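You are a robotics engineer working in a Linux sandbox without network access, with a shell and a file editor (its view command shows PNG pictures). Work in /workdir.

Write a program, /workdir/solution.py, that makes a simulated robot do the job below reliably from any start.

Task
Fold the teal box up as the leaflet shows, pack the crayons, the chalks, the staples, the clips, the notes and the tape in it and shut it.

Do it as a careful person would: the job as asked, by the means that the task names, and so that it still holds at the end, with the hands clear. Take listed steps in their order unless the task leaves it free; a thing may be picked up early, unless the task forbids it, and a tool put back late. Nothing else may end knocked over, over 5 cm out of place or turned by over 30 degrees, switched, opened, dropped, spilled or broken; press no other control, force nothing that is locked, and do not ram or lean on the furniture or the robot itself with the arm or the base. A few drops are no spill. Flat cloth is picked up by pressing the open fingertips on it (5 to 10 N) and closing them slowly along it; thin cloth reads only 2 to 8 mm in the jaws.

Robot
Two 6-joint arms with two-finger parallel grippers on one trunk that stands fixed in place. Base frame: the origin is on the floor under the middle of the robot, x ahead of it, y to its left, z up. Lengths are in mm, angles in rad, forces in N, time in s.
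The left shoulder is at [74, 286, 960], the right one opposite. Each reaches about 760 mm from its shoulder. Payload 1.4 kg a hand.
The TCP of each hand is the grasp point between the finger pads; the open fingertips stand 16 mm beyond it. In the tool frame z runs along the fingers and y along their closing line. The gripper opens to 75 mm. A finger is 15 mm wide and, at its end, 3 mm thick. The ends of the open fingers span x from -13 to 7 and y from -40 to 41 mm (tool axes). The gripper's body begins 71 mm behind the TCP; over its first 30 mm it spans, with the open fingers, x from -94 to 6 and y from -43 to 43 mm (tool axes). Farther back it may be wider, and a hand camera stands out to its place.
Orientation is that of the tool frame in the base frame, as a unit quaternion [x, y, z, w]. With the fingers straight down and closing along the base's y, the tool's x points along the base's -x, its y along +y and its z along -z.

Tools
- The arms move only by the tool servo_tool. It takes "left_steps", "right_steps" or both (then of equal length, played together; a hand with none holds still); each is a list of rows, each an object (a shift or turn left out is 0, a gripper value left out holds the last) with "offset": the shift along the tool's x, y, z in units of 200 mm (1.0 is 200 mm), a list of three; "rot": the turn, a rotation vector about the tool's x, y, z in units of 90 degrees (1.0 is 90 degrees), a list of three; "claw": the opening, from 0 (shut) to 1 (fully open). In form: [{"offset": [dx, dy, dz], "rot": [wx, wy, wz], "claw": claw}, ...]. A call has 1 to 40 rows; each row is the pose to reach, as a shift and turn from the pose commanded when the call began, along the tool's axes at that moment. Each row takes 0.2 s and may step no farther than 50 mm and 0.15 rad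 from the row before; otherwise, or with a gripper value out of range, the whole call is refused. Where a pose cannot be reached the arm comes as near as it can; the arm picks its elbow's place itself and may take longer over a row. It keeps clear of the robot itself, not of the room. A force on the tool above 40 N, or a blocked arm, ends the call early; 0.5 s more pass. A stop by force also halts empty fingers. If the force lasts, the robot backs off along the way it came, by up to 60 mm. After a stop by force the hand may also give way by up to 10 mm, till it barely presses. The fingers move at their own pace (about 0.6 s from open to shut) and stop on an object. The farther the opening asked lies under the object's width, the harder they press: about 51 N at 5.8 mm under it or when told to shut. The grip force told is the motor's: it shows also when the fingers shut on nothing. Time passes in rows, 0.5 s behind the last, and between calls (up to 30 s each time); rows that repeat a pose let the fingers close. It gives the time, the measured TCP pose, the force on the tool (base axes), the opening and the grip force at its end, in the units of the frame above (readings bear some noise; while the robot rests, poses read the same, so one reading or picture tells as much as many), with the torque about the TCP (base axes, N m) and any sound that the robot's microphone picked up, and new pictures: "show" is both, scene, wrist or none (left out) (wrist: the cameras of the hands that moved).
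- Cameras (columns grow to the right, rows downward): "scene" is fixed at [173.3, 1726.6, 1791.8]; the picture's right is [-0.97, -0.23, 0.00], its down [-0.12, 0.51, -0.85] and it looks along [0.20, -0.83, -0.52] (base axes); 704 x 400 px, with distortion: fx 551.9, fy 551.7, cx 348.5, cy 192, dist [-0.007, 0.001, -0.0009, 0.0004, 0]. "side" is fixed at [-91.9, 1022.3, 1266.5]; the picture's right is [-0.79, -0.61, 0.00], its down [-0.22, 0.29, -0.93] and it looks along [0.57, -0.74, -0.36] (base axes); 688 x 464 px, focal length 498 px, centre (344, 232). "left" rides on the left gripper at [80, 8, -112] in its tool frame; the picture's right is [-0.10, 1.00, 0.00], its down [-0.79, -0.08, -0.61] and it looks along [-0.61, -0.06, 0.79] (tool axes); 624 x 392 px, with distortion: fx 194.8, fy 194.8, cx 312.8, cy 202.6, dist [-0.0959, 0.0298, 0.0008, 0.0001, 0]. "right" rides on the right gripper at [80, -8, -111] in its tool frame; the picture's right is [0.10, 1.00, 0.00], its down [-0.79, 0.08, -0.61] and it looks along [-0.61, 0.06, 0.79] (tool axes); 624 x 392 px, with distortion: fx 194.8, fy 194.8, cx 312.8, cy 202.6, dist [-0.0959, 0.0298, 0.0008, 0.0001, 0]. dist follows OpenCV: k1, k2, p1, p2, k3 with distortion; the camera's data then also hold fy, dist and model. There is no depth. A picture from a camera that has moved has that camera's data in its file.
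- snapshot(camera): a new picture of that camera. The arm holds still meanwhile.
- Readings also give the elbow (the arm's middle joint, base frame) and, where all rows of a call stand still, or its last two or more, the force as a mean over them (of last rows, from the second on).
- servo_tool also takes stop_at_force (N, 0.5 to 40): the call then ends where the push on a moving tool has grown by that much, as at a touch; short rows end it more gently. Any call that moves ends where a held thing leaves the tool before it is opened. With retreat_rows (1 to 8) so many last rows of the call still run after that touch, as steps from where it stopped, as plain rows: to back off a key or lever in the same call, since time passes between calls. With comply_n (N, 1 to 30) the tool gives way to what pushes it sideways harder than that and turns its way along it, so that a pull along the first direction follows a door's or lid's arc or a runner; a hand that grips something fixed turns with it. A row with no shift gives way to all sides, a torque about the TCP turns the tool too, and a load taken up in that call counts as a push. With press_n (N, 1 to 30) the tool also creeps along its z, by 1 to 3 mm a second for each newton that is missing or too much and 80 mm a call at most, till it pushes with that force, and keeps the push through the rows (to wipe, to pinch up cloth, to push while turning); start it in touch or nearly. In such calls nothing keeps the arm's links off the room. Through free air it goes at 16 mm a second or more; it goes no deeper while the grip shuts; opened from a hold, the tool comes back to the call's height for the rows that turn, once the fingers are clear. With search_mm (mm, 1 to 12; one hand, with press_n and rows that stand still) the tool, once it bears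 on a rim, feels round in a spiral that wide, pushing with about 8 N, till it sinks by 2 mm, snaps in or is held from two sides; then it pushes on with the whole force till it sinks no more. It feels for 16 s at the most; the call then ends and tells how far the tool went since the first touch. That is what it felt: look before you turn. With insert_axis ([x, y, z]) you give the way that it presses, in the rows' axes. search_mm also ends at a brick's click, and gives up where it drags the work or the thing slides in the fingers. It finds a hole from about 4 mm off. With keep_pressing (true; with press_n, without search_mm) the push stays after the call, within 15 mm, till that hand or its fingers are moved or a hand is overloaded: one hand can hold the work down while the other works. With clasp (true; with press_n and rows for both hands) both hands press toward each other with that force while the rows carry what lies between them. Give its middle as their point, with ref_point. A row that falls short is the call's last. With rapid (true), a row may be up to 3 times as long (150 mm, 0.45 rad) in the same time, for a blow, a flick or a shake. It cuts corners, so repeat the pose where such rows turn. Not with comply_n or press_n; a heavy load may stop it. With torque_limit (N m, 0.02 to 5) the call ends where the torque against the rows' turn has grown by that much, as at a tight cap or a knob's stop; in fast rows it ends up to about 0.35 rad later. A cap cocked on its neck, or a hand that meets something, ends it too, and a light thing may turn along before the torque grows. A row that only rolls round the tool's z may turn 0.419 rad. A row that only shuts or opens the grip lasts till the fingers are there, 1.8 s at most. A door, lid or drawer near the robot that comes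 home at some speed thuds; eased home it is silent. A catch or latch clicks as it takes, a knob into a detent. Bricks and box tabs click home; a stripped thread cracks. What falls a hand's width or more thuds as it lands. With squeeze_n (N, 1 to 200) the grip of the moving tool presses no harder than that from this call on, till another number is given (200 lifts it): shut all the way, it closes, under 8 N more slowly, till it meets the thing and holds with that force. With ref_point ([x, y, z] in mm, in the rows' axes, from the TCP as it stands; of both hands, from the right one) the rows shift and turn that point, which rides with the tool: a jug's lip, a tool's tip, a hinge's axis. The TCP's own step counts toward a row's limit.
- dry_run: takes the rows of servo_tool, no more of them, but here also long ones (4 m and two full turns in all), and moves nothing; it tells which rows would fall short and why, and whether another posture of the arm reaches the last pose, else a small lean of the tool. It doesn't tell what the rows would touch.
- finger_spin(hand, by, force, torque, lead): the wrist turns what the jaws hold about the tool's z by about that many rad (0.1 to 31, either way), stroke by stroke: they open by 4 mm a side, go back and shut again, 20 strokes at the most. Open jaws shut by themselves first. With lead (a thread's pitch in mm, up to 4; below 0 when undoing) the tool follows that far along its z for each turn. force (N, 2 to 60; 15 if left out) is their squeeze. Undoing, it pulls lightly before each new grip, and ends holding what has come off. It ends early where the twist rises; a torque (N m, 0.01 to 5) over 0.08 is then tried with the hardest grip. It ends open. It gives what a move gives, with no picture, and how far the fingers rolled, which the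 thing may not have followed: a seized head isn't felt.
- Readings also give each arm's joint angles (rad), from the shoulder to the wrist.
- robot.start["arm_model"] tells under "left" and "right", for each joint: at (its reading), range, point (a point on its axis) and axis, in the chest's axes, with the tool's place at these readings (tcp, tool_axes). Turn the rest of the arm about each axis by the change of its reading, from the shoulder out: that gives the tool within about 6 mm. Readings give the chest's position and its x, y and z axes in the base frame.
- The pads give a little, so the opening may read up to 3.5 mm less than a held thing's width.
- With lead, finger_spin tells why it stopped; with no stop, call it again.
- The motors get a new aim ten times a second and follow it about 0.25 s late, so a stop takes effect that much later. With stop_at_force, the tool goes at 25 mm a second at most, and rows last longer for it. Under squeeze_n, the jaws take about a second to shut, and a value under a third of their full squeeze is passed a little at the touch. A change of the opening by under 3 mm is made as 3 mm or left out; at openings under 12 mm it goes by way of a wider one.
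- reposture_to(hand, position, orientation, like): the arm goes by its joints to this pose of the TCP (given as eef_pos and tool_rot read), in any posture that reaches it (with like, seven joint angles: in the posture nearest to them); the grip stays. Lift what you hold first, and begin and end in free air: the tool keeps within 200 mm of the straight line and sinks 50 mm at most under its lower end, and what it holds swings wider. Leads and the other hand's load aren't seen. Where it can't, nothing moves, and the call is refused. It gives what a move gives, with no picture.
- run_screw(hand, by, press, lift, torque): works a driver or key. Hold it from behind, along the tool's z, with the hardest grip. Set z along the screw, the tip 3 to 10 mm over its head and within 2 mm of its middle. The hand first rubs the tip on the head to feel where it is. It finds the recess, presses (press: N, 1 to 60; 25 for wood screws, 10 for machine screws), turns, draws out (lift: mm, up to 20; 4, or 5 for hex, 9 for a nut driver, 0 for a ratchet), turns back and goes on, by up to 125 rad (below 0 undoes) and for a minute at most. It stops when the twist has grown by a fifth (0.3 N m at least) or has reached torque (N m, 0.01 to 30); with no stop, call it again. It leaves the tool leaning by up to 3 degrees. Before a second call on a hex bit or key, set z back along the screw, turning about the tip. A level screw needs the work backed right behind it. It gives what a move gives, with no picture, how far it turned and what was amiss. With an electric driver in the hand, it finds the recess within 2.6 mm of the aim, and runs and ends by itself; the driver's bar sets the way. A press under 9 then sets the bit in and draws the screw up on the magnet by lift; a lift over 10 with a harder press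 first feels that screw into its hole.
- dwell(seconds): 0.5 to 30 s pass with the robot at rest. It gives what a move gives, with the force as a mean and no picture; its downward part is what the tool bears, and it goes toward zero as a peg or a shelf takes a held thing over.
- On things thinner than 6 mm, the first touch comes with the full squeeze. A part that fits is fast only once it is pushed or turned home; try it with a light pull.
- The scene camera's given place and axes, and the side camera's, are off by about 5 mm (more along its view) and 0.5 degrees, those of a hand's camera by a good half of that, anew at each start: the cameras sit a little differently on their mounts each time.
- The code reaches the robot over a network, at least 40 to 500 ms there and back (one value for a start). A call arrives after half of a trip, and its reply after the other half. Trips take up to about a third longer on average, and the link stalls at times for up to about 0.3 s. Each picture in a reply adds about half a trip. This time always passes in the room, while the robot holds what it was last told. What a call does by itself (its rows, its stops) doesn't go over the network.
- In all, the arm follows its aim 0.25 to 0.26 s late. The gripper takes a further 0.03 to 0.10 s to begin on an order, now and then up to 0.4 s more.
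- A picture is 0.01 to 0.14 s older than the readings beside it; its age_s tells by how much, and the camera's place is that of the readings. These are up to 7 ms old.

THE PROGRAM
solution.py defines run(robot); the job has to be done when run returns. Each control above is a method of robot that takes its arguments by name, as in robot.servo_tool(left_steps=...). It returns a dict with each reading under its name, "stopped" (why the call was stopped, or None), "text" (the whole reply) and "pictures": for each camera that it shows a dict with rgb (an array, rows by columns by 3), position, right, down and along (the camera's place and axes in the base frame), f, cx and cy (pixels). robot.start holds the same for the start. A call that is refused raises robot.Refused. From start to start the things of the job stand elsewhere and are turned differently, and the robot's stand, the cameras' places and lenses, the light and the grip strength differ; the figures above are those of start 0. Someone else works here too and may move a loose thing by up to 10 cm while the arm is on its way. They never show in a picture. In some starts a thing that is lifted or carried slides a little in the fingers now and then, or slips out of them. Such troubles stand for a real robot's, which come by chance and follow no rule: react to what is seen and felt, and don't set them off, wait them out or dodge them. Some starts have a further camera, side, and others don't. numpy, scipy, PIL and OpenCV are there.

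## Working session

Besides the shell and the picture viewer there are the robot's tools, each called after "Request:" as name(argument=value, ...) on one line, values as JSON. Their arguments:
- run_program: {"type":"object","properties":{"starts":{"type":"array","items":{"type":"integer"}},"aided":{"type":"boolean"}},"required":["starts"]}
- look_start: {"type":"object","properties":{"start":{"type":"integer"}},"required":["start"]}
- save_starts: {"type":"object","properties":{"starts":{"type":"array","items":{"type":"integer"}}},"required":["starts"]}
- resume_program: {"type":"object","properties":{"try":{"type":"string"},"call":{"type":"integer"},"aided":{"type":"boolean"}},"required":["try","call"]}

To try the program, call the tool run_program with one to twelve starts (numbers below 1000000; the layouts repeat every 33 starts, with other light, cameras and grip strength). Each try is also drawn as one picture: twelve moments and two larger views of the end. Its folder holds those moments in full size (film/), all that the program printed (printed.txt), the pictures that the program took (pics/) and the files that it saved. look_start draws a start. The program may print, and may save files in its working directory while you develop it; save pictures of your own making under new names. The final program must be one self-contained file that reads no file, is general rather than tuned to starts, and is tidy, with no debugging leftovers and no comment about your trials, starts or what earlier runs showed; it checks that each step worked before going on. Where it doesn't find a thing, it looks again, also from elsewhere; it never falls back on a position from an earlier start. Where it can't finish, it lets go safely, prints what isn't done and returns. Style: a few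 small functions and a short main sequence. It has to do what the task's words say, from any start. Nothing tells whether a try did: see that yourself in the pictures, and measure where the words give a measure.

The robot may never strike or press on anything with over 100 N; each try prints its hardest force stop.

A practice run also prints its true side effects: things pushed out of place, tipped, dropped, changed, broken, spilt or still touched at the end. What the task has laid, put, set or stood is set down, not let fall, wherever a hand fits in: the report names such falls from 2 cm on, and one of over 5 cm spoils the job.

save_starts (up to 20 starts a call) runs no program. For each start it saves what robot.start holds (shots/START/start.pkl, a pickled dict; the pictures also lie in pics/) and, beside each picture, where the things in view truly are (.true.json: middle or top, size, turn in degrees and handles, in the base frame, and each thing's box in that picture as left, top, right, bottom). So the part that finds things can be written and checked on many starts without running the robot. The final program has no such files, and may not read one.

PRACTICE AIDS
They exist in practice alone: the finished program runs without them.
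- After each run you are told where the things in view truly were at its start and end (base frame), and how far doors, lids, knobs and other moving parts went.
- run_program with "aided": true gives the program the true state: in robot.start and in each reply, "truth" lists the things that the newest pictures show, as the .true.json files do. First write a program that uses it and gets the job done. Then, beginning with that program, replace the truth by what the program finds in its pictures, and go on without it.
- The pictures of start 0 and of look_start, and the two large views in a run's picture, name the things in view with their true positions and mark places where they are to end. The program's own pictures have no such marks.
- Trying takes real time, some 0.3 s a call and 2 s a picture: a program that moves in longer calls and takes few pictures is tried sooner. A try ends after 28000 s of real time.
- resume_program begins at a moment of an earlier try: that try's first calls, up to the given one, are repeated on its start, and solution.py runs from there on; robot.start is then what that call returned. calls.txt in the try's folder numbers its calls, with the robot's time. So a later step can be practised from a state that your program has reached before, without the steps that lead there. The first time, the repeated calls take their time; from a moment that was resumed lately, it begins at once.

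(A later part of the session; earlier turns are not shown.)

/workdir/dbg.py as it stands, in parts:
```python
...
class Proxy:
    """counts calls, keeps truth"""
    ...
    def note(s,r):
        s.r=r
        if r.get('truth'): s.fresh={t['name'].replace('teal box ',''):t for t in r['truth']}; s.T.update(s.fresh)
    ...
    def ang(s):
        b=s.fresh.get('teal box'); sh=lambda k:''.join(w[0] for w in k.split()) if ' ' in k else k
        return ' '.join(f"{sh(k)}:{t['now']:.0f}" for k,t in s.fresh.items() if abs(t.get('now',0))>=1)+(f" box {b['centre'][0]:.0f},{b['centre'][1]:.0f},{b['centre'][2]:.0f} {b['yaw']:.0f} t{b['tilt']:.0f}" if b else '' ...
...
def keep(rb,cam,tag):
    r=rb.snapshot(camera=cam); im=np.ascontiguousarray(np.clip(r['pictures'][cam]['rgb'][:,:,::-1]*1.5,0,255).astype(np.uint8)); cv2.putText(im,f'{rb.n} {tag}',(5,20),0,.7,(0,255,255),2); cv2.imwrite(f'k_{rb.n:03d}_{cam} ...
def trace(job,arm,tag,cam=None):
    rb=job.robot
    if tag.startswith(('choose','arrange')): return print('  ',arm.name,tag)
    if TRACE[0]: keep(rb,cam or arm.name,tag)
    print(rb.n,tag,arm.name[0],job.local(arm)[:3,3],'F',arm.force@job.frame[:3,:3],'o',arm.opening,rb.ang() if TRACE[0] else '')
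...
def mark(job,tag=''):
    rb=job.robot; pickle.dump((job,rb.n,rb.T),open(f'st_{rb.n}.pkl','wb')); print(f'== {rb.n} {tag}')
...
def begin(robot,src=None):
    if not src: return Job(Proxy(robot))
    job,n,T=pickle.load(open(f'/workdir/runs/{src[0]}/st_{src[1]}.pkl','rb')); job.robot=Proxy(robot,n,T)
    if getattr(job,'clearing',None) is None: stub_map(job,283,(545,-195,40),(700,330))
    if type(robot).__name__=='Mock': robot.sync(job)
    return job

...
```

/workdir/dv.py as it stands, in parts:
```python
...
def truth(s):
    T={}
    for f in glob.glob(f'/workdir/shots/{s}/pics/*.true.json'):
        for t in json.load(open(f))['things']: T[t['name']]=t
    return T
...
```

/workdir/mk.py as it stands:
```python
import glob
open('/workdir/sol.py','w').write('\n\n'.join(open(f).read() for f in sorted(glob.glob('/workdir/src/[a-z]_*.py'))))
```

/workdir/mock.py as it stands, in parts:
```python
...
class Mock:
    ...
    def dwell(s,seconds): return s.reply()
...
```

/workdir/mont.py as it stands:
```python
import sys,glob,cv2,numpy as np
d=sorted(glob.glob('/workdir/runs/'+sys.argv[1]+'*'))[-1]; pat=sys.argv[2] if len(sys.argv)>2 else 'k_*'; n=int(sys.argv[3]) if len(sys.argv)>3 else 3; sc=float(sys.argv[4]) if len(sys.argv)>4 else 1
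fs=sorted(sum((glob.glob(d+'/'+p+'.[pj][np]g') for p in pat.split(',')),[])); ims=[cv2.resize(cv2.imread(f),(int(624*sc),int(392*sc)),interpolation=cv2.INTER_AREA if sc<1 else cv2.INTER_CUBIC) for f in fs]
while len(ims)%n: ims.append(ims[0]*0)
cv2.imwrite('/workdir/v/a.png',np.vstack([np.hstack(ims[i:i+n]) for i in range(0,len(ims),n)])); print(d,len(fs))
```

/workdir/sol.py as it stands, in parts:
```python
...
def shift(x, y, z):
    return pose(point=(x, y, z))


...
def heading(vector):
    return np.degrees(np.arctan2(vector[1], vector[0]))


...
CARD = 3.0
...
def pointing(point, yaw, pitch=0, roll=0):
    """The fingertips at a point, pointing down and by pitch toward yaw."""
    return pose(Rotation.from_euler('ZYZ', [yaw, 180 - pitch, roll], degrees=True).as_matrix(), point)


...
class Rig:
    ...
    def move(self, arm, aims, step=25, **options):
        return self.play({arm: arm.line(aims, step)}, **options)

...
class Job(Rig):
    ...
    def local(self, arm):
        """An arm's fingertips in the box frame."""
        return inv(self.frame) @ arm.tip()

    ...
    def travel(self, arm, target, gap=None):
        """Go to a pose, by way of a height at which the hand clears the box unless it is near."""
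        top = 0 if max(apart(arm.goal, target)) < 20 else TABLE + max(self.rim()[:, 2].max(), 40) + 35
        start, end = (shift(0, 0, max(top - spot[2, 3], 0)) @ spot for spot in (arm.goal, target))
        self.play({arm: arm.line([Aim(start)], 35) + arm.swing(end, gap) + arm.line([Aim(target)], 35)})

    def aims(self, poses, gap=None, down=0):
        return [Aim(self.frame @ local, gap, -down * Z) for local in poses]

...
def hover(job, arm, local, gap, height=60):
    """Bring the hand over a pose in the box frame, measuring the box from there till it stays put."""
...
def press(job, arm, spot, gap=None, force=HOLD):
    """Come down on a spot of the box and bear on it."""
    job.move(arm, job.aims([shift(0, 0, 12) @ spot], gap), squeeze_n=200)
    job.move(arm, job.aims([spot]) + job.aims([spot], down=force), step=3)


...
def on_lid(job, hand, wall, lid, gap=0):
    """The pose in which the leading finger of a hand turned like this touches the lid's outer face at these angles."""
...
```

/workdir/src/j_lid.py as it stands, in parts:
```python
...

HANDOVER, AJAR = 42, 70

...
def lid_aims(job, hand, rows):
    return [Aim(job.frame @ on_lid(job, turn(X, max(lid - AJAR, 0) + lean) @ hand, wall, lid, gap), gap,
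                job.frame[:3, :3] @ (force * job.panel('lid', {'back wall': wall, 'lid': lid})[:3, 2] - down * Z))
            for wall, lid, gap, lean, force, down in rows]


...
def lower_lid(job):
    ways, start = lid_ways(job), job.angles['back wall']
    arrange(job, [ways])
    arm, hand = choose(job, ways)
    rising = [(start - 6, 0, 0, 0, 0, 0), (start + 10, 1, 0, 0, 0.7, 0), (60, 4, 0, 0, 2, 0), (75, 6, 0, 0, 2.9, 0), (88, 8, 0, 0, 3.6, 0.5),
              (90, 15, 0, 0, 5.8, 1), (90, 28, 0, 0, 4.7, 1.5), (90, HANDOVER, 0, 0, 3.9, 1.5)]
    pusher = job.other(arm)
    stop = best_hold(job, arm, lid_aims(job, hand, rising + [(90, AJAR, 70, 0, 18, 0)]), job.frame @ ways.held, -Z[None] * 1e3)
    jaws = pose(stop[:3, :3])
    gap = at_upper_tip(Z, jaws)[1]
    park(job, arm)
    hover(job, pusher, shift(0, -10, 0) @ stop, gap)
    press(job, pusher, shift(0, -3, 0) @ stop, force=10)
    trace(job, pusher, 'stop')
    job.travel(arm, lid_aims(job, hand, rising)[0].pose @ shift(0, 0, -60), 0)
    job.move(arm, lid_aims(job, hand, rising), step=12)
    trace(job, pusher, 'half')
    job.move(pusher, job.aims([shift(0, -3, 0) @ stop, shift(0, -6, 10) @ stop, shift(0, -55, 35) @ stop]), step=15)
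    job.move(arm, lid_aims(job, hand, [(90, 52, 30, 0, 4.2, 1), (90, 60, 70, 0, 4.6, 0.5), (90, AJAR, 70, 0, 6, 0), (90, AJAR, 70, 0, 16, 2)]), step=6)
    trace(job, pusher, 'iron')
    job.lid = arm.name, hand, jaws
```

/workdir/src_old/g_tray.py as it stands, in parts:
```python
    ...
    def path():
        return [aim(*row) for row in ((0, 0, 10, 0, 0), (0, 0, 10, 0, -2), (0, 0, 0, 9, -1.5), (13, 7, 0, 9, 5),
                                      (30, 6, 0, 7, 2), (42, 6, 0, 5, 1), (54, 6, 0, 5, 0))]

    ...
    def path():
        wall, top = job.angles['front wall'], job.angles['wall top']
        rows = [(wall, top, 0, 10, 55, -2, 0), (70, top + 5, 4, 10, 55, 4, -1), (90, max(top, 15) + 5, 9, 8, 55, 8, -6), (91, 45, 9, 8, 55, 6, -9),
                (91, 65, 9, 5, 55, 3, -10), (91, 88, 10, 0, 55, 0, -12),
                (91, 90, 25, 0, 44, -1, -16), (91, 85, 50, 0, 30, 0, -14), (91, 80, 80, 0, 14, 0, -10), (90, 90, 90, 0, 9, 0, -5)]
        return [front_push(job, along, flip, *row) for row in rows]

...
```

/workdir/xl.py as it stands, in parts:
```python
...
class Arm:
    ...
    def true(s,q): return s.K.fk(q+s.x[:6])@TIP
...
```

Request:
resume_program(try="065_start15", call=543, aided=true)

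```text
start 15: the program ran to its end; ended at 1268 s after 51 calls; force stops 2, the hardest at 40 N; side effects: pack front is still touched; pack back is still touched; picture: runs/071_start15/film.png
truly, at the start (base frame, mm): teal box middle [409.0, 184.0, 741.0], turned -99.0 degrees; crayons middle [448.0, -168.0, 761.0], turned 40.0 degrees; teal box inside top [410.0, 183.0, 743.0], turned -99.0 degrees; chalks middle [532.0, -97.0, 761.0], turned 40.0 degrees; staples middle [504.0, -235.0, 760.0], turned 40.0 degrees; clips middle [589.0, -165.0, 761.0], turned 40.0 degrees; notes middle [561.0, -303.0, 761.0], turned 40.0 degrees; tape middle [645.0, -232.0, 761.0], turned 40.0 degrees; teal box right front ear middle [290.0, 73.0, 741.0], turned to -0.0 degrees (shut 90.0, open 0.0); teal box right side middle [387.0, 56.0, 741.0], turned to 0.0 degrees (shut 90.0, open 0.0); teal box front wall middle [313.0, 200.0, 741.0], turned to -0.0 degrees (shut 90.0, open 0.0); teal box wall top middle [288.0, 204.0, 741.0], turned to -0.0 degrees (shut 90.0, open 0.0); teal box inner wall middle [263.0, 208.0, 741.0], turned to -0.0 degrees (shut 90.0, open 0.0); teal box right back ear middle [482.0, 41.0, 741.0], turned to 0.0 degrees (shut 90.0, open 0.0); teal box back wall middle [504.0, 168.0, 741.0], turned to -0.0 degrees (shut 90.0, open 0.0); teal box left front ear middle [332.0, 327.0, 741.0], turned to -0.0 degrees (shut 90.0, open 0.0)
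truly, at the end (base frame, mm): teal box middle [412.0, 150.0, 818.0], turned -22.0 degrees; crayons middle [448.0, -168.0, 761.0], turned 40.0 degrees; teal box inside top [413.0, 150.0, 820.0], turned -22.0 degrees; chalks middle [532.0, -97.0, 761.0], turned 40.0 degrees; staples middle [504.0, -235.0, 760.0], turned 40.0 degrees; clips middle [589.0, -165.0, 761.0], turned 40.0 degrees; notes middle [561.0, -303.0, 761.0], turned 40.0 degrees; tape middle [645.0, -232.0, 761.0], turned 40.0 degrees; teal box wall top middle [378.0, 74.0, 805.0], turned to 86.2 degrees (shut 90.0, open 0.0); teal box inner wall middle [381.0, 92.0, 792.0], turned to 92.8 degrees (shut 90.0, open 0.0); teal box front wall middle [377.0, 88.0, 786.0], turned to 89.4 degrees (shut 90.0, open 0.0); teal box left front ear middle [309.0, 118.0, 810.0], turned to 89.6 degrees (shut 90.0, open 0.0); teal box left side middle [315.0, 172.0, 864.0], turned to 89.6 degrees (shut 90.0, open 0.0); teal box left back ear middle [370.0, 207.0, 903.0], turned to 88.2 degrees (shut 90.0, open 0.0); teal box back wall middle [452.0, 197.0, 888.0], turned to 40.0 degrees (shut 90.0, open 0.0); teal box right side middle [505.0, 97.0, 805.0], turned to 91.5 degrees (shut 90.0, open 0.0)
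truly, parts that move: teal box right front ear turns from 90 (shut) to 0 (open) degrees: -0 at the start, -0 to -0 on the way, -0 at the end; teal box right side turns from 90 (shut) to 0 (open) degrees: 0 at the start, 0 to 91.7 on the way, 91.5 at the end; teal box front wall turns from 90 (shut) to 0 (open) degrees: -0 at the start, -0 to 89.4 on the way, 89.4 at the end; teal box wall top turns from 90 (shut) to 0 (open) degrees: -0 at the start, -0 to 86.3 on the way, 86.2 at the end; teal box inner wall turns from 90 (shut) to 0 (open) degrees: -0 at the start, -0 to 92.9 on the way, 92.8 at the end; teal box right back ear turns from 90 (shut) to 0 (open) degrees: 0 at the start, -44.8 to 166.7 on the way, 88.8 at the end; teal box back wall turns from 90 (shut) to 0 (open) degrees: -0 at the start, -1 to 80.3 on the way, 40 at the end; teal box left front ear turns from 90 (shut) to 0 (open) degrees: -0 at the start, -0 to 89.6 on the way, 89.6 at the end
   left choose 0
546 seel ok 0.89/0.02 d[-0.8  1.3  1.1] fw:90 wt:90 iw:90 tuck:23 rs:90 rfe:90 rbe:86 rw:94 ls:90 lfe:90 lbe:90 lw:87 | lf:24 llw:87 rlw:94 lbe:89 rbe:89 ls:90 box 346,286,742 -9 t0
551 fold 33 88 30 47 l [-19.5 245.8  10.2] F [ 1.2  6.5 20.8] o 42.5 lf:84 llw:87 rlw:94 lbe:88 rbe:89 ls:90 box 346,286,742 -9 t0
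555 seel ok 0.89/0.02 d[ 3.1 -5.3 -0.7] fw:90 wt:90 iw:90 tuck:42 rs:90 rfe:90 rbe:86 rw:95 ls:90 lfe:90 lbe:90 lw:87 | lf:43 llw:87 rlw:94 lbe:88 rbe:89 ls:90 box 345,282,742 -10 t0
== 555 
   left arrange 225 -> [408 220 -15] [28. 19.]
558 seel ok 0.85/0.03 d[4.8 3.7 0.8] fw:90 wt:90 iw:90 tuck:42 rs:90 rfe:90 rbe:86 rw:95 ls:90 lfe:90 lbe:91 lw:88 | rs:92 wt:86 rbe:89 iw:93 fw:89 lbe:88 ls:90 box 345,282,742 -10 t0
565 seel ok 0.84/0.03 d[1.3 4.1 1.2] fw:90 wt:90 iw:90 tuck:42 rs:90 rfe:90 rbe:86 rw:95 ls:90 lfe:90 lbe:91 lw:88 | rs:92 wt:86 rbe:89 iw:93 fw:89 lbe:88 ls:90 box 418,215,742 -16 t0
   left choose 29
568 seel ok 0.82/0.02 d[-3.5  4.2 -8.1] fw:90 wt:90 iw:90 tuck:42 rs:90 rfe:90 rbe:88 rw:95 ls:90 lfe:90 lbe:91 lw:88 | ls:90 lbe:88 wt:86 iw:93 fw:89 rbe:89 rs:92 box 418,215,742 -16 t0
573 tip l [-107.5   75.1   70.7] F [ 0.2 -1.4 12.8] o 2.2 ls:90 lbe:89 llw:87 iw:93 bw:80 fw:89 wt:86 box 437,283,815 -17 t80
577 seel BAD 0.84/0.03 d[ 1.8  7.8 -1.9] fw:90 wt:90 iw:90 bw:32 tuck:42 rs:90 rfe:90 rbe:89 rw:97 ls:90 lfe:90 lbe:91 lw:88 | ls:90 lbe:88 wt:86 iw:93 fw:89 bw:32 llw:87 box 419,220,741 -16 t0
580 seel ok 0.90/0.02 d[-0.9 -4.8  7.3] fw:90 wt:90 iw:90 bw:32 tuck:42 rs:90 rfe:90 rbe:88 rw:95 ls:90 lfe:90 lbe:91 lw:88 | bw:32 lbe:88 rbe:88 rlw:94 llw:87 lf:42 rs:92 box 419,220,741 -16 t0
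== 580 
== 580 ready
   left choose 19
   right choose hold [ -3.7 -69.9  35.1] [ 0.4  0.8 -0.5] hands 80 walls 33 room 0.20
584 seer ok 0.84/0.03 d[ 0.4  2.3 -0.4] fw:90 wt:90 iw:90 bw:33 tuck:42 rs:90 rfe:90 rbe:88 rw:95 ls:90 lfe:90 lbe:91 lw:88 | wt:86 fw:89 iw:93 lfe:90 ls:90 llw:87 rs:92 lbe:88 box 419,220,741 -16 t0
588 stop r [ -6.5 -74.1  30.3] F [-1.2 -2.2 11. ] o 32.9 wt:86 fw:89 iw:93 lfe:90 ls:90 rs:92 llw:87 lbe:88 box 420,221,741 -17 t0
591 half r [ -5.6 -83.6  15.6] F [-0.6 -1.7 10.6] o 31.9 iw:93 fw:89 wt:86 bw:51 lbe:88 lfe:90 rbe:89 box 416,189,793 -24 t45
594 iron r [  -4.9 -131.    60.4] F [-0.6  1.5 -2.5] o 32.9 wt:86 iw:93 fw:89 lfe:90 ls:90 lbe:88 bw:40 rs:92 box 412,150,818 -22 t45
== 594 iron
[[ -1.    0.    0.1 -33.6]
 [  0.    0.9  -0.4   9.6]
 [ -0.1  -0.4  -0.9  32.2]
 [  0.    0.    0.    1. ]]
```

```bash
cd /workdir; ls runs/071_start15 | head -40; python3 mont.py 071_start15 'k_584*,k_588*,k_591*,k_594*' 2 0.9
```

```text
calls.txt
film
film.png
k_546_left.jpg
k_551_left.jpg
k_555_left.jpg
k_558_left.jpg
k_565_left.jpg
k_568_left.jpg
k_573_left.jpg
k_577_left.jpg
k_580_left.jpg
k_584_right.jpg
k_588_right.jpg
k_591_right.jpg
k_594_right.jpg
m_546.pkl
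m_555.pkl
m_558.pkl
m_565.pkl
m_568.pkl
m_577.pkl
m_580.pkl
m_584.pkl
pics
printed.txt
solution.py
st_555.pkl
st_580.pkl
st_594.pkl
/workdir/runs/071_start15 4
```

View /workdir/v/a.png

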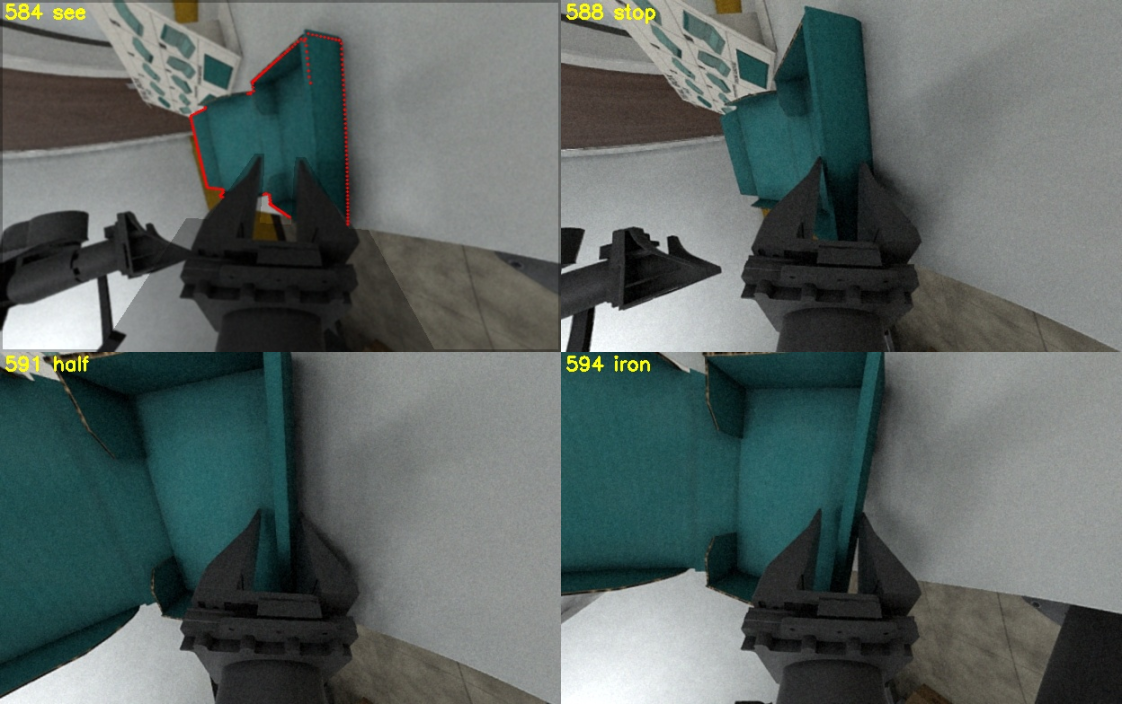

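```bash
cd /workdir
python3 - <<'E'
p='src/j_lid.py'; s=open(p).read()
a=s.index("    hover(job, pusher, shift(0, -10, 0) @ stop, gap)"); b=s.index("    job.move(arm, lid_aims(job, hand, [(90, 52")
s=s[:a]+'''    spot = pointing((0, 10, CARD), heading(jaws[:3, 2]), 40, 90 * np.sign(jaws[2, 1] * pointing((0, 0, 0), 90, 40, 90)[2, 1]))
    hover(job, pusher, spot, 0)
    press(job, pusher, spot)
    trace(job, pusher, 'stop')
    job.travel(arm, lid_aims(job, hand, rising)[0].pose @ shift(0, 0, -60), 0)
    job.move(arm, lid_aims(job, hand, rising), step=12)
    trace(job, pusher, 'half')
    job.move(pusher, job.aims([spot, spot @ shift(0, 0, -80)]) + job.aims([shift(0, -55, 35) @ stop], gap), step=15)
'''+s[b:]
s=s.replace("HANDOVER, AJAR = 42, 70","HANDOVER, AJAR = 36, 70").replace("(90, HANDOVER, 0, 0, 3.9, 1.5)","(90, HANDOVER, 0, 0, 4.3, 2.2)").replace("(90, 28, 0, 0, 4.7, 1.5)","(90, 26, 0, 0, 4.7, 1.8)")
open(p,'w').write(s)
E
python3 mk.py
cat > solution.py <<'E'
import sys; sys.path.insert(0,'/workdir')
from dbg import *
def run(robot):
    job=begin(robot,('071_start15',580)); rb=job.robot
    lower_lid(job); mark(job,'iron')
    print(job.local(getattr(job,job.lid[0])).round(2).tolist())
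    keep(rb,'left','iron'); keep(rb,'scene','iron')
E
python3 mock.py 15 2>&1 | tail -8
```

```text
   left choose 19
   right choose hold [ -3.69 -69.86  35.05] [ 0.37  0.79 -0.5 ] hands 81 walls 33 room 0.20
586 stop r [ -4.5  -46.05 -71.08] F [0. 0. 0.] o 2.5 
588 half r [ -4.5  -46.05 -71.08] F [0. 0. 0.] o 2.5 
590 iron r [   6.99 -122.93   74.44] F [0. 0. 0.] o 31.609725884595356 
[[-0.99, 0.08, 0.12, -19.34], [0.03, 0.92, -0.38, 5.07], [-0.14, -0.37, -0.92, 28.75], [0.0, 0.0, 0.0, 1.0]]
rows 145
```

Request:
resume_program(try="071_start15", call=580, aided=true)

```text
start 15: the program ran to its end; ended at 1272 s after 17 calls; force stops 0; side effects: pack lid is still touched; picture: runs/072_start15/film.png
truly, at the start (base frame, mm): teal box middle [409.0, 184.0, 741.0], turned -99.0 degrees; crayons middle [448.0, -168.0, 761.0], turned 40.0 degrees; teal box inside top [410.0, 183.0, 743.0], turned -99.0 degrees; chalks middle [532.0, -97.0, 761.0], turned 40.0 degrees; staples middle [504.0, -235.0, 760.0], turned 40.0 degrees; clips middle [589.0, -165.0, 761.0], turned 40.0 degrees; notes middle [561.0, -303.0, 761.0], turned 40.0 degrees; tape middle [645.0, -232.0, 761.0], turned 40.0 degrees; teal box right front ear middle [290.0, 73.0, 741.0], turned to -0.0 degrees (shut 90.0, open 0.0); teal box right side middle [387.0, 56.0, 741.0], turned to 0.0 degrees (shut 90.0, open 0.0); teal box front wall middle [313.0, 200.0, 741.0], turned to -0.0 degrees (shut 90.0, open 0.0); teal box wall top middle [288.0, 204.0, 741.0], turned to -0.0 degrees (shut 90.0, open 0.0); teal box inner wall middle [263.0, 208.0, 741.0], turned to -0.0 degrees (shut 90.0, open 0.0); teal box right back ear middle [482.0, 41.0, 741.0], turned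 to 0.0 degrees (shut 90.0, open 0.0); teal box back wall middle [504.0, 168.0, 741.0], turned to -0.0 degrees (shut 90.0, open 0.0); teal box left front ear middle [332.0, 327.0, 741.0], turned to -0.0 degrees (shut 90.0, open 0.0)
truly, at the end (base frame, mm): teal box middle [344.0, 51.0, 741.0], turned -21.0 degrees; crayons middle [448.0, -168.0, 761.0], turned 40.0 degrees; teal box inside top [345.0, 53.0, 743.0], turned -21.0 degrees; chalks middle [532.0, -97.0, 761.0], turned 40.0 degrees; staples middle [504.0, -235.0, 760.0], turned 40.0 degrees; clips middle [589.0, -165.0, 761.0], turned 40.0 degrees; notes middle [561.0, -303.0, 761.0], turned 40.0 degrees; tape middle [645.0, -232.0, 761.0], turned 40.0 degrees; teal box back wall middle [376.0, 135.0, 758.0], turned to 48.4 degrees (shut 90.0, open 0.0); teal box lid middle [395.0, 184.0, 833.0], turned to 8.2 degrees (shut 90.0, open 0.0); teal box right back ear middle [445.0, 89.0, 763.0], turned to 88.9 degrees (shut 90.0, open 0.0); teal box left back ear middle [294.0, 147.0, 764.0], turned to 88.9 degrees (shut 90.0, open 0.0); teal box right side middle [443.0, 14.0, 764.0], turned to 91.5 degrees (shut 90.0, open 0.0); teal box left lid wing middle [293.0, 209.0, 845.0], turned to 83.7 degrees (shut 90.0, open 0.0); teal box wall top middle [319.0, -15.0, 787.0], turned to 86.2 degrees (shut 90.0, open 0.0); teal box inner wall middle [320.0, -11.0, 765.0], turned to 92.9 degrees (shut 90.0, open 0.0)
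truly, parts that move: teal box right front ear turns from 90 (shut) to 0 (open) degrees: -0 at the start, -0 to -0 on the way, -0 at the end; teal box right side turns from 90 (shut) to 0 (open) degrees: 0 at the start, 0 to 91.6 on the way, 91.5 at the end; teal box front wall turns from 90 (shut) to 0 (open) degrees: -0 at the start, -0 to 89.4 on the way, 89.4 at the end; teal box wall top turns from 90 (shut) to 0 (open) degrees: -0 at the start, -0 to 86.2 on the way, 86.2 at the end; teal box inner wall turns from 90 (shut) to 0 (open) degrees: -0 at the start, -0 to 92.9 on the way, 92.9 at the end; teal box right back ear turns from 90 (shut) to 0 (open) degrees: 0 at the start, 0 to 88.9 on the way, 88.9 at the end; teal box back wall turns from 90 (shut) to 0 (open) degrees: -0 at the start, -1 to 90.6 on the way, 48.4 at the end; teal box left front ear turns from 90 (shut) to 0 (open) degrees: -0 at the start, -0 to 89.6 on the way, 89.6 at the end
   left choose 19
   right choose hold [ -3.7 -69.9  35.1] [ 0.4  0.8 -0.5] hands 81 walls 33 room 0.20
585 seer ok 0.93/0.01 d[ 0.1  0.9 -0.8] fw:90 wt:90 iw:90 bw:32 tuck:42 rs:90 rfe:90 rbe:89 rw:95 ls:90 lfe:90 lbe:91 lw:88 | wt:86 iw:93 fw:89 bw:32 ls:90 lfe:90 lbe:88 rs:92 box 419,220,741 -16 t0
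589 stop r [-4.9 11.3  4.8] F [ 0.9 -1.  13.1] o 0.0 iw:93 fw:89 wt:86 bw:32 ls:90 lfe:90 lbe:88 rbe:88 box 420,222,741 -17 t0
592 half r [-6.  10.5  2.7] F [ 0.7 -1.8 13.4] o 0.0 lid:22 iw:93 bw:91 lf:19 fw:89 wt:86 llw:87 ls:90 box 419,220,741 -19 t0
595 iron r [  -4.5 -125.9   67.9] F [-0.3  2.5 -1.2] o 31.9 bw:48 lid:8 rbe:89 lbe:89 rs:92 llw:84 wt:86 iw:93 box 344,51,741 -21 t0
== 595 iron
[[-0.99, 0.05, 0.09, -36.85], [0.01, 0.92, -0.38, 8.59], [-0.1, -0.38, -0.92, 31.37], [0.0, 0.0, 0.0, 1.0]]
```

```bash
cd /workdir; python3 mont.py 072_start15 'k_589*,k_592*,k_595_right*,k_597*' 2 0.9; ls runs/072_start15/film; tail -20 runs/072_start15/calls.txt | cut -c1-150
```

```text
/workdir/runs/072_start15 4
00_1146s.png
01_1146s.png
02_1207s.png
03_1207s.png
04_1207s.png
05_1271s.png
06_1271s.png
07_1272s.png
08_1272s.png
09_1272s.png
10_1272s.png
11_1272s.png
578 1227.4 s servo_tool
579 1228.7 s dwell
580 1229.0 s snapshot
581 1232.1 s servo_tool
582 1241.1 s servo_tool
583 1242.5 s servo_tool
584 1243.8 s dwell
585 1244.1 s snapshot
586 1246.5 s servo_tool
587 1247.8 s servo_tool
588 1250.5 s servo_tool
589 1250.7 s snapshot
590 1254.8 s servo_tool
591 1262.0 s servo_tool
592 1262.3 s snapshot
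593 1267.0 s servo_tool
594 1270.9 s servo_tool
595 1271.2 s snapshot
596 1271.8 s snapshot
597 1272.2 s snapshot
```

View /workdir/v/a.png

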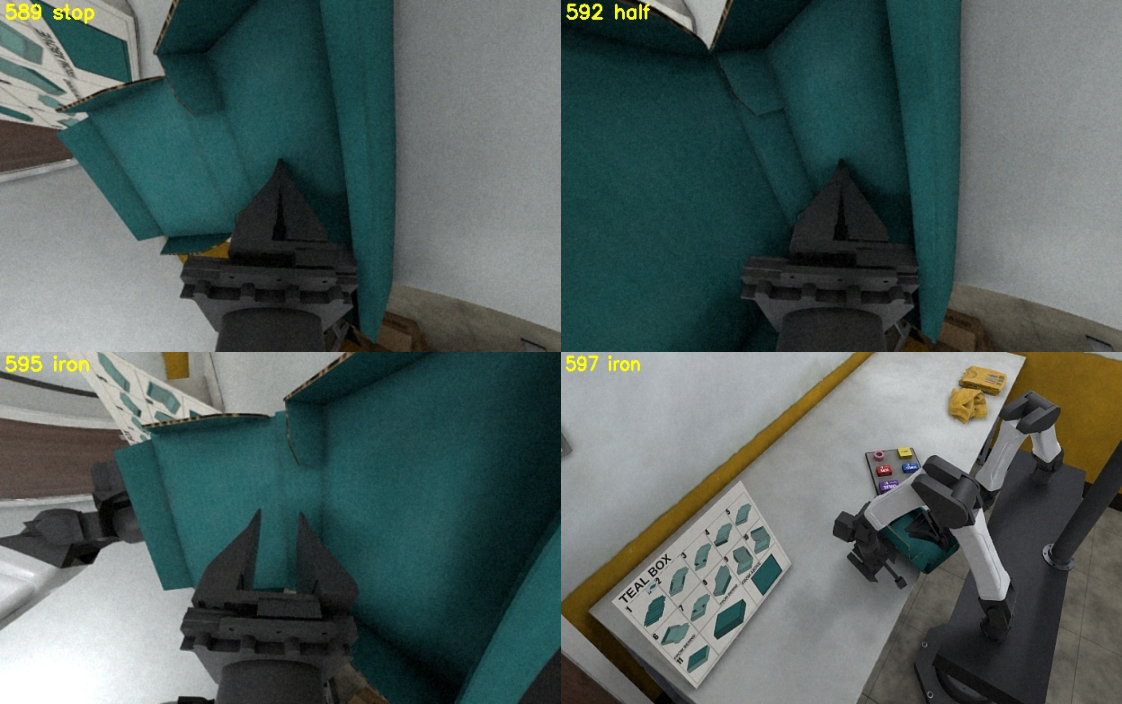

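```bash
cd /workdir; cat > solution.py <<'E'
import sys; sys.path.insert(0,'/workdir')
from dbg import *
def run(robot):
    job,n,T=pickle.load(open('/workdir/runs/072_start15/st_595.pkl','rb')); job.robot=rb=Proxy(robot,592,T)
    r=rb.dwell(seconds=.5)
    for a in job.arms: a.note(r); print(a.name,job.local(a).round(2).tolist(),a.force)
    print(on_lid(job,job.lid[1],90,36).round(1).tolist())
    for c in ('left','scene','side','right'):
        try: keep(rb,c,'half'); print(c,rb.ang())
        except Exception as e: print(e)
E
```

```text
(no output)
```

Request:
resume_program(try="072_start15", call=592, aided=true)

```text
start 15: the program ran to its end; ended at 1266 s after 5 calls; force stops 0; side effects: pack is still touched; pack lid is still touched; pack flap is still touched; pack left side is still touched; picture: runs/073_start15/film.png
truly, at the start (base frame, mm): teal box middle [409.0, 184.0, 741.0], turned -99.0 degrees; crayons middle [448.0, -168.0, 761.0], turned 40.0 degrees; teal box inside top [410.0, 183.0, 743.0], turned -99.0 degrees; chalks middle [532.0, -97.0, 761.0], turned 40.0 degrees; staples middle [504.0, -235.0, 760.0], turned 40.0 degrees; clips middle [589.0, -165.0, 761.0], turned 40.0 degrees; notes middle [561.0, -303.0, 761.0], turned 40.0 degrees; tape middle [645.0, -232.0, 761.0], turned 40.0 degrees; teal box right front ear middle [290.0, 73.0, 741.0], turned to -0.0 degrees (shut 90.0, open 0.0); teal box right side middle [387.0, 56.0, 741.0], turned to 0.0 degrees (shut 90.0, open 0.0); teal box front wall middle [313.0, 200.0, 741.0], turned to -0.0 degrees (shut 90.0, open 0.0); teal box wall top middle [288.0, 204.0, 741.0], turned to -0.0 degrees (shut 90.0, open 0.0); teal box inner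 wall middle [263.0, 208.0, 741.0], turned to -0.0 degrees (shut 90.0, open 0.0); teal box right back ear middle [482.0, 41.0, 741.0], turned to 0.0 degrees (shut 90.0, open 0.0); teal box back wall middle [504.0, 168.0, 741.0], turned to -0.0 degrees (shut 90.0, open 0.0); teal box left front ear middle [332.0, 327.0, 741.0], turned to -0.0 degrees (shut 90.0, open 0.0)
truly, at the end (base frame, mm): teal box middle [419.0, 219.0, 741.0], turned -19.0 degrees; teal box inside top [420.0, 221.0, 743.0], turned -19.0 degrees; staples middle [504.0, -235.0, 760.0], turned 40.0 degrees; clips middle [589.0, -165.0, 761.0], turned 40.0 degrees; notes middle [561.0, -303.0, 761.0], turned 40.0 degrees; tape middle [645.0, -232.0, 761.0], turned 40.0 degrees; teal box lid middle [435.0, 264.0, 850.0], turned to 21.6 degrees (shut 90.0, open 0.0); teal box inner wall middle [398.0, 156.0, 765.0], turned to 92.9 degrees (shut 90.0, open 0.0); teal box back wall middle [443.0, 289.0, 764.0], turned to 90.6 degrees (shut 90.0, open 0.0); teal box lid flap middle [422.0, 228.0, 928.0], turned to 19.4 degrees (shut 90.0, open 0.0); teal box front wall middle [396.0, 149.0, 764.0], turned to 89.4 degrees (shut 90.0, open 0.0); teal box wall top middle [397.0, 152.0, 787.0], turned to 86.2 degrees (shut 90.0, open 0.0); teal box left lid wing middle [332.0, 281.0, 847.0], turned to 86.9 degrees (shut 90.0, open 0.0); teal box left side middle [318.0, 254.0, 764.0], turned to 89.5 degrees (shut 90.0, open 0.0); teal box left back ear middle [365.0, 312.0, 764.0], turned to 90.4 degrees (shut 90.0, open 0.0); teal box right back ear middle [518.0, 261.0, 763.0], turned to 90.3 degrees (shut 90.0, open 0.0)
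truly, parts that move: teal box right front ear turns from 90 (shut) to 0 (open) degrees: -0 at the start, -0 to -0 on the way, -0 at the end; teal box right side turns from 90 (shut) to 0 (open) degrees: 0 at the start, 0 to 91.5 on the way, 91.5 at the end; teal box front wall turns from 90 (shut) to 0 (open) degrees: -0 at the start, -0 to 89.4 on the way, 89.4 at the end; teal box wall top turns from 90 (shut) to 0 (open) degrees: -0 at the start, -0 to 86.2 on the way, 86.2 at the end; teal box inner wall turns from 90 (shut) to 0 (open) degrees: -0 at the start, -0 to 92.9 on the way, 92.9 at the end; teal box right back ear turns from 90 (shut) to 0 (open) degrees: 0 at the start, 0 to 90.3 on the way, 90.3 at the end; teal box back wall turns from 90 (shut) to 0 (open) degrees: -0 at the start, -0 to 90.6 on the way, 90.6 at the end; teal box left front ear turns from 90 (shut) to 0 (open) degrees: -0 at the start, -0 to 89.6 on the way, 89.6 at the end
left [[-0.96, 0.08, 0.25, 0.52], [0.01, 0.96, -0.28, 43.96], [-0.26, -0.27, -0.93, 115.99], [0.0, 0.0, 0.0, 1.0]] [3.5 7.6 5.4]
right [[0.9, -0.37, 0.23, -4.85], [-0.43, -0.69, 0.59, 10.05], [-0.05, -0.63, -0.78, 2.65], [0.0, 0.0, 0.0, 1.0]] [ 0.4 -1.9 14.2]
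[[-1.0, 0.1, 0.2, 0.3], [-0.0, 0.9, -0.3, 26.2], [-0.3, -0.3, -0.9, 117.5], [0.0, 0.0, 0.0, 1.0]]
left lid:22 iw:93 bw:91 lf:19 fw:89 wt:86 llw:87 ls:90 box 419,220,741 -19 t0
scene lid:22 iw:93 bw:91 lf:19 fw:89 wt:86 llw:87 ls:90 box 419,220,741 -19 t0
side lid:22 iw:93 bw:91 lf:19 fw:89 wt:86 llw:87 ls:90 lbe:90 rbe:90 box 419,219,741 -19 t0
right lid:22 iw:93 bw:91 lf:19 fw:89 wt:86 llw:87 ls:90 lbe:90 rbe:90 box 419,219,741 -19 t0
```

```bash
cd /workdir; python3 mont.py 073_start15 'k_*' 2 0.9
```

```text
/workdir/runs/073_start15 4
```

View /workdir/v/a.png

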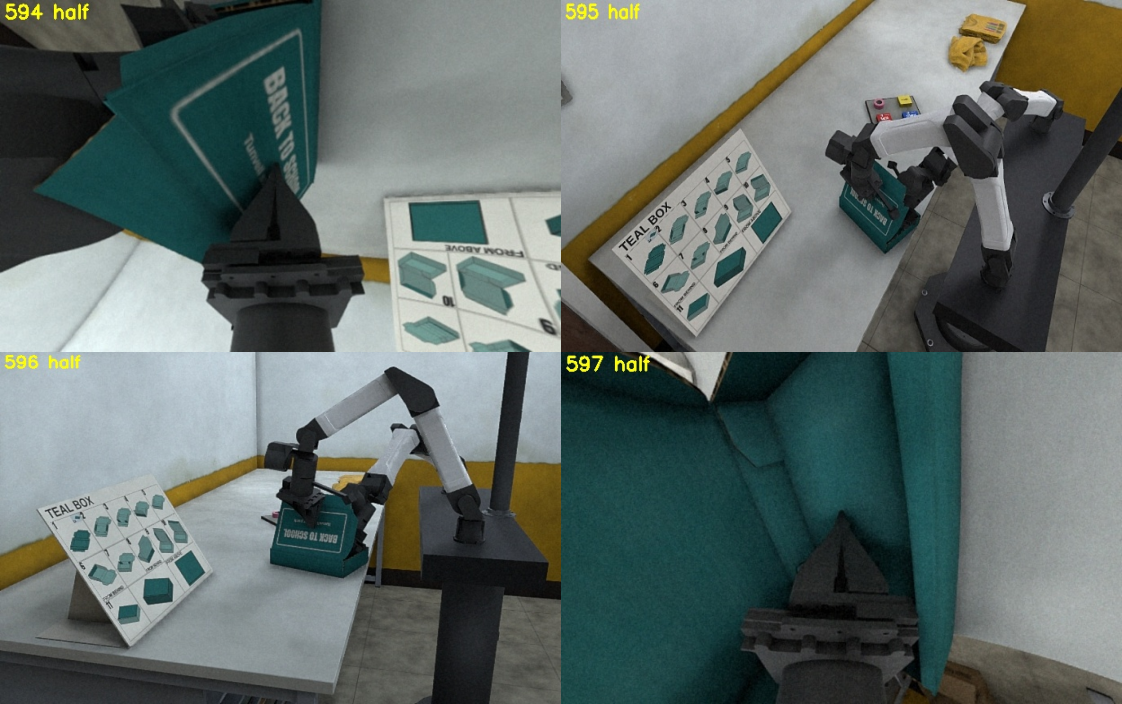

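```bash
cd /workdir
cat dv.py; python3 - <<'E'
import dv,numpy as np,collections
S=collections.defaultdict(list)
for n in range(40):
    for k,t in dv.truth(n).items():
        if 'teal' not in k: S[k].append(t['size'])
for k,v in S.items(): v=np.array(v); print(k,len(v),v.min(0),v.max(0))
print(dv.truth(3)['tape'])
import cv2
ims=[]
for n in (1,5,8,11,20,27):
    im=cv2.imread(f'shots/{n}/pics/000_right.png'); ims.append(np.clip(im*1.3,0,255).astype(np.uint8))
cv2.imwrite('v/a.png',np.vstack([np.hstack(ims[i:i+2]) for i in (0,2,4)]))
E
```

```text
import numpy as np, cv2, json, pickle, glob
from scipy.spatial.transform import Rotation as Rot
np.set_printoptions(precision=2,suppress=True,linewidth=200)
def loadpic(f):
    c=json.load(open(f.replace('.png','.json'))); c={k:(np.array(v) if isinstance(v,list) else v) for k,v in c.items()}
    c['rgb']=cv2.imread(f)[:,:,::-1].copy(); return c
def camT(c):
    T=np.eye(4); R=np.array([c['right'],c['down'],c['along']]).T
    u,_,v=np.linalg.svd(R); T[:3,:3]=u@v; T[:3,3]=c['position']; return T
def proj(c,T,P):
    q=(np.asarray(P,float)-T[:3,3])@T[:3,:3]; z=np.maximum(q[...,2],1e-3)
    x,y=q[...,0]/z,q[...,1]/z; r=x*x+y*y
    k1,k2,p1,p2,k3=c.get('dist',np.zeros(5)); g=1+k1*r+k2*r*r+k3*r**3
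    u=x*g+2*p1*x*y+p2*(r+2*x*x); v=y*g+p1*(r+2*y*y)+2*p2*x*y
    return np.stack([u*c['f']+c['cx'],v*c.get('fy',c['f'])+c['cy']],-1)
def truth(s):
    T={}
    for f in glob.glob(f'/workdir/shots/{s}/pics/*.true.json'):
        for t in json.load(open(f))['things']: T[t['name']]=t
    return T
def boxT(x,y,yaw,z=740):
    T=np.eye(4); T[:3,:3]=Rot.from_euler('z',yaw,degrees=True).as_matrix(); T[:3,3]=[x,y,z]; return T
def rectify(c,T,x0,x1,y0,y1,s,z):
    X,Y=np.meshgrid(np.arange(x0,x1,1/s),np.arange(y1,y0,-1/s))
    uv=proj(c,T,np.stack([X,Y,X*0+z],-1)).astype(np.float32)
    return cv2.remap(c['rgb'],uv[...,0],uv[...,1],cv2.INTER_CUBIC)
def save(f,im,g=1): cv2.imwrite(f,np.clip(im[:,:,::-1]*float(g),0,255).astype(np.uint8))
def tile(ims,n):
    ims=list(ims)
    while len(ims)%n: ims.append(ims[0]*0)
    return np.vstack([np.hstack(ims[i:i+n]) for i in range(0,len(ims),n)])Traceback (most recent call last):
  File "<stdin>", line 5, in <module>
KeyError: 'size'
```

View /workdir/v/a.png

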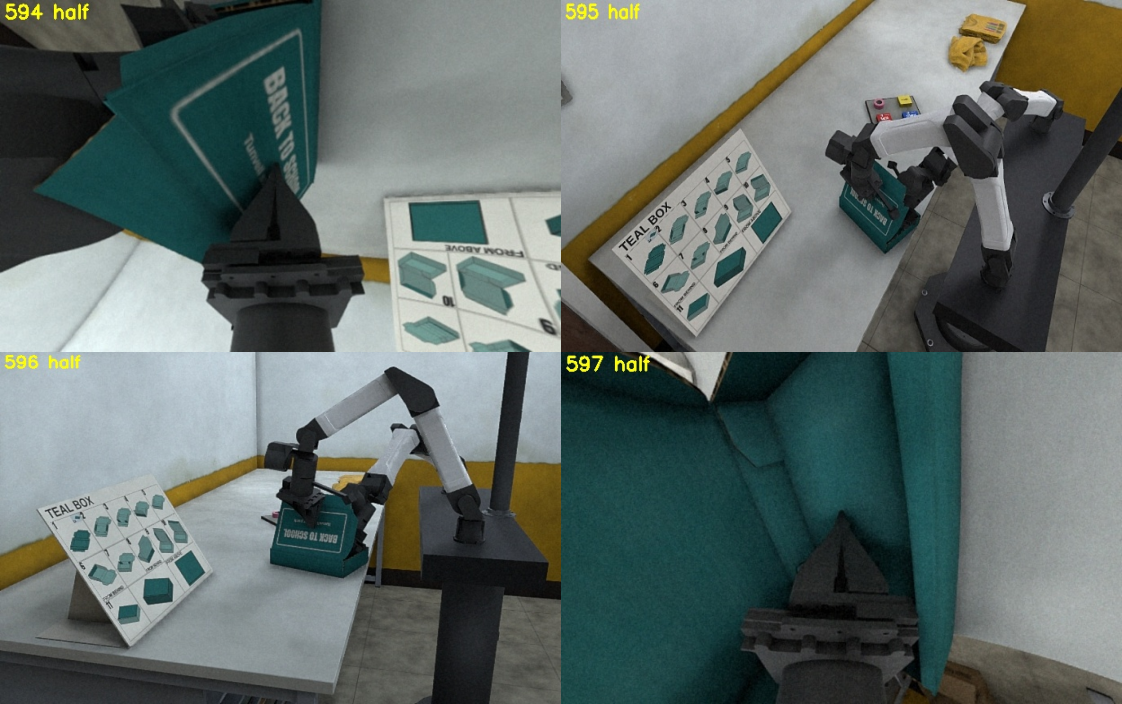

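```bash
cd /workdir; python3 - <<'E'
import dv,numpy as np,collections
print(dv.truth(3)['tape']); print(list(dv.truth(3)))
S=collections.defaultdict(list)
for n in range(40):
    for k,t in dv.truth(n).items():
        key=[x for x in t if 'size' in x or 'half' in x or 'ext' in x]
        if 'teal' not in k and key: S[k].append(t[key[0]])
for k,v in S.items(): v=np.array(v); print(k,len(v),v.min(0),v.max(0))
import cv2
ims=[]
for n in (1,5,8,11):
    im=cv2.imread(f'shots/{n}/pics/000_right.png'); ims.append(np.clip(im*1.3,0,255).astype(np.uint8))
cv2.imwrite('v/a.png',np.vstack([np.hstack(ims[i:i+2]) for i in (0,2)]))
E
```

```text
{'name': 'tape', 'centre': [502.0, -124.0, 761.0], 'size': [44.0, 42.0, 18.0], 'yaw': -166.0, 'tilt': 0, 'foot_top_z': [752.0, 770.0]}
['teal box', 'crayons', 'teal box inside', 'chalks', 'staples', 'clips', 'notes', 'tape', 'teal box right front ear', 'teal box inner wall', 'teal box wall top', 'teal box right side', 'teal box front wall', 'teal box right back ear', 'teal box left front ear', 'teal box back wall']
crayons 40 [75. 48. 18.] [75. 48. 18.]
chalks 40 [75. 44. 18.] [75. 44. 18.]
staples 40 [62. 34. 17.] [62. 34. 17.]
clips 40 [56. 38. 18.] [56. 38. 18.]
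notes 40 [50. 50. 18.] [50. 50. 18.]
tape 40 [44. 42. 18.] [44. 42. 18.]
order board 15 [210. 260.  12.] [210. 260.  12.]
```

View /workdir/v/a.png

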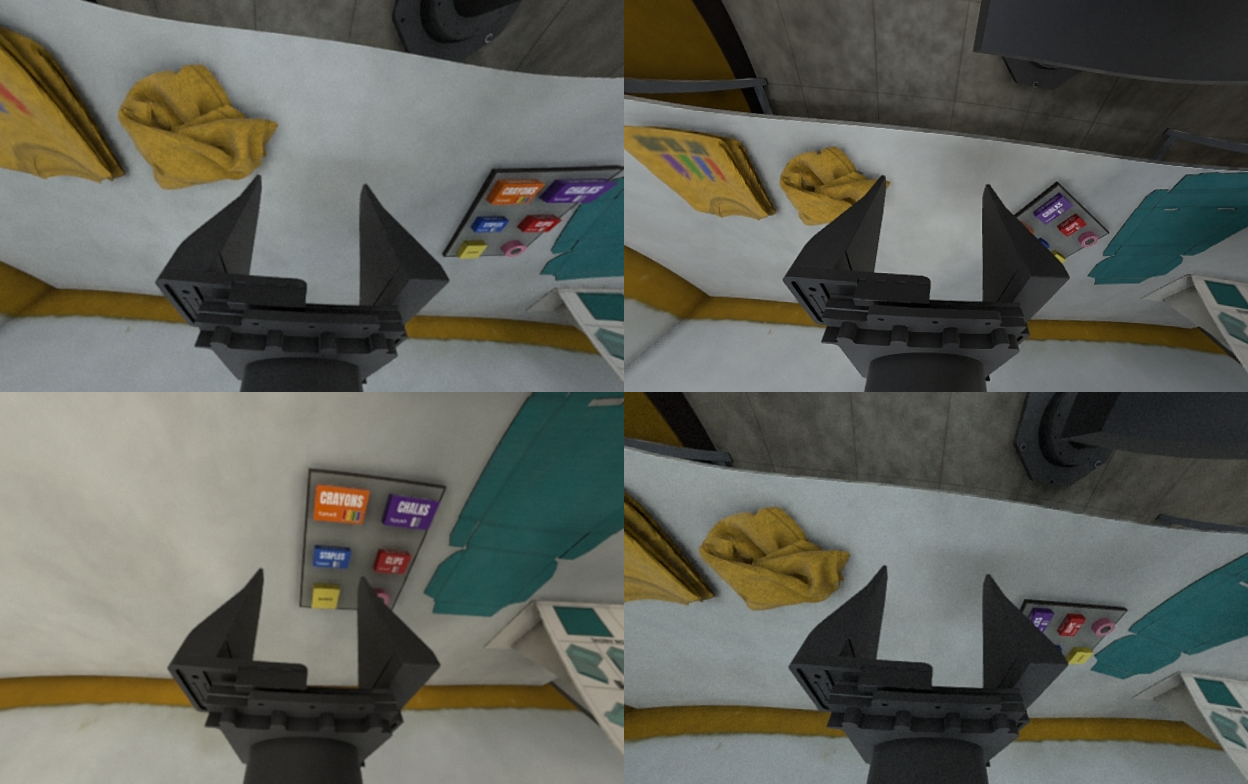

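```bash
cd /workdir; cat > col.py <<'E'
import dv,numpy as np,collections,json,cv2
S=collections.defaultdict(list); crops=[]
for n in range(40):
  for cam in ('right','left'):
    T=json.load(open(f'shots/{n}/pics/000_{cam}.true.json'))
    im=cv2.imread(f'shots/{n}/pics/000_{cam}.png')[:,:,::-1].astype(np.float32); im=cv2.GaussianBlur(im,(0,0),.8)
    mx,mn=im.max(2),im.min(2); neutral=(mx-mn)<0.2*mx; lvl=np.percentile(mx[neutral],70); w=np.median(im[neutral&(mx>lvl)],0)
    S['white'].append(np.r_[w,0])
    hsv=cv2.cvtColor(im/w,cv2.COLOR_RGB2HSV)
    if n==0 and cam=='right': print({k:v for k,v in T.items() if k!='things'}, T['things'][1])
    for t in T['things']:
        key=[k for k in t if 'box' in k or 'pic' in k]
        if t['name'] in ('crayons','chalks','staples','clips','notes','tape') and key:
            l,u,r,b=map(int,t[key[0]]); c=hsv[max(u,0):b,max(l,0):r]
            c=c[(c[...,1]>.3)&(c[...,2]>.3)&((c[...,0]<160)|(c[...,0]>205))]
            if len(c)>150:
                h=(c[:,0]+100)%360-100; S[t['name']].append([np.median(h),np.median(c[:,1]),np.median(c[:,2]),len(c)])
    if cam=='right':
        c=hsv[:300,:250]; c=c[(c[...,1]>.5)&(c[...,2]>.3)&(c[...,0]>15)&(c[...,0]<70)]
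        if len(c)>500: S['mustard'].append([np.median(c[:,0]),np.median(c[:,1]),np.median(c[:,2]),len(c)])
for k,v in S.items(): v=np.array(v); print(k,len(v),*[np.percentile(v,p,axis=0)[:3] for p in (0,10,50,90,100)])
E
python3 col.py
```

```text
{'time_s': 0.0} {'name': 'crayons', 'centre': [338.0, -229.0, 761.0], 'size': [75.0, 48.0, 18.0], 'yaw': 61.0, 'tilt': 0, 'foot_top_z': [752.0, 770.0], 'box': [396, 177, 431, 212]}
white 80 [97.81 97.31 95.55] [103.22 105.5  104.71] [115.72 117.68 114.99] [133.73 131.44 132.38] [147.88 148.83 153.05]
crayons 62 [18.72  0.48  0.57] [19.27  0.55  0.75] [20.34  0.6   0.89] [21.25  0.65  0.99] [22.79  0.7   1.06]
chalks 61 [-96.02   0.41   0.51] [-94.69   0.43   0.55] [-92.87   0.47   0.64] [-91.56   0.5    0.71] [-89.8    0.58   0.76]
notes 60 [49.79  0.52  0.6 ] [50.42  0.55  0.84] [51.07  0.58  0.94] [51.79  0.64  1.02] [52.22  0.67  1.08]
mustard 40 [39.64  0.7   0.55] [39.8   0.71  0.66] [40.14  0.72  0.82] [40.44  0.76  0.86] [40.77  0.8   0.9 ]
staples 60 [222.32   0.46   0.51] [223.8    0.48   0.63] [224.27   0.51   0.72] [224.96   0.55   0.8 ] [225.41   0.59   0.81]
clips 61 [-1.19  0.49  0.54] [-0.5   0.52  0.65] [0.07 0.55 0.76] [0.61 0.59 0.82] [1.48 0.69 0.87]
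tape 45 [-23.49   0.35   0.49] [-22.57   0.36   0.6 ] [-20.76   0.38   0.72] [-19.42   0.41   0.9 ] [-18.04   0.42   0.99]
```

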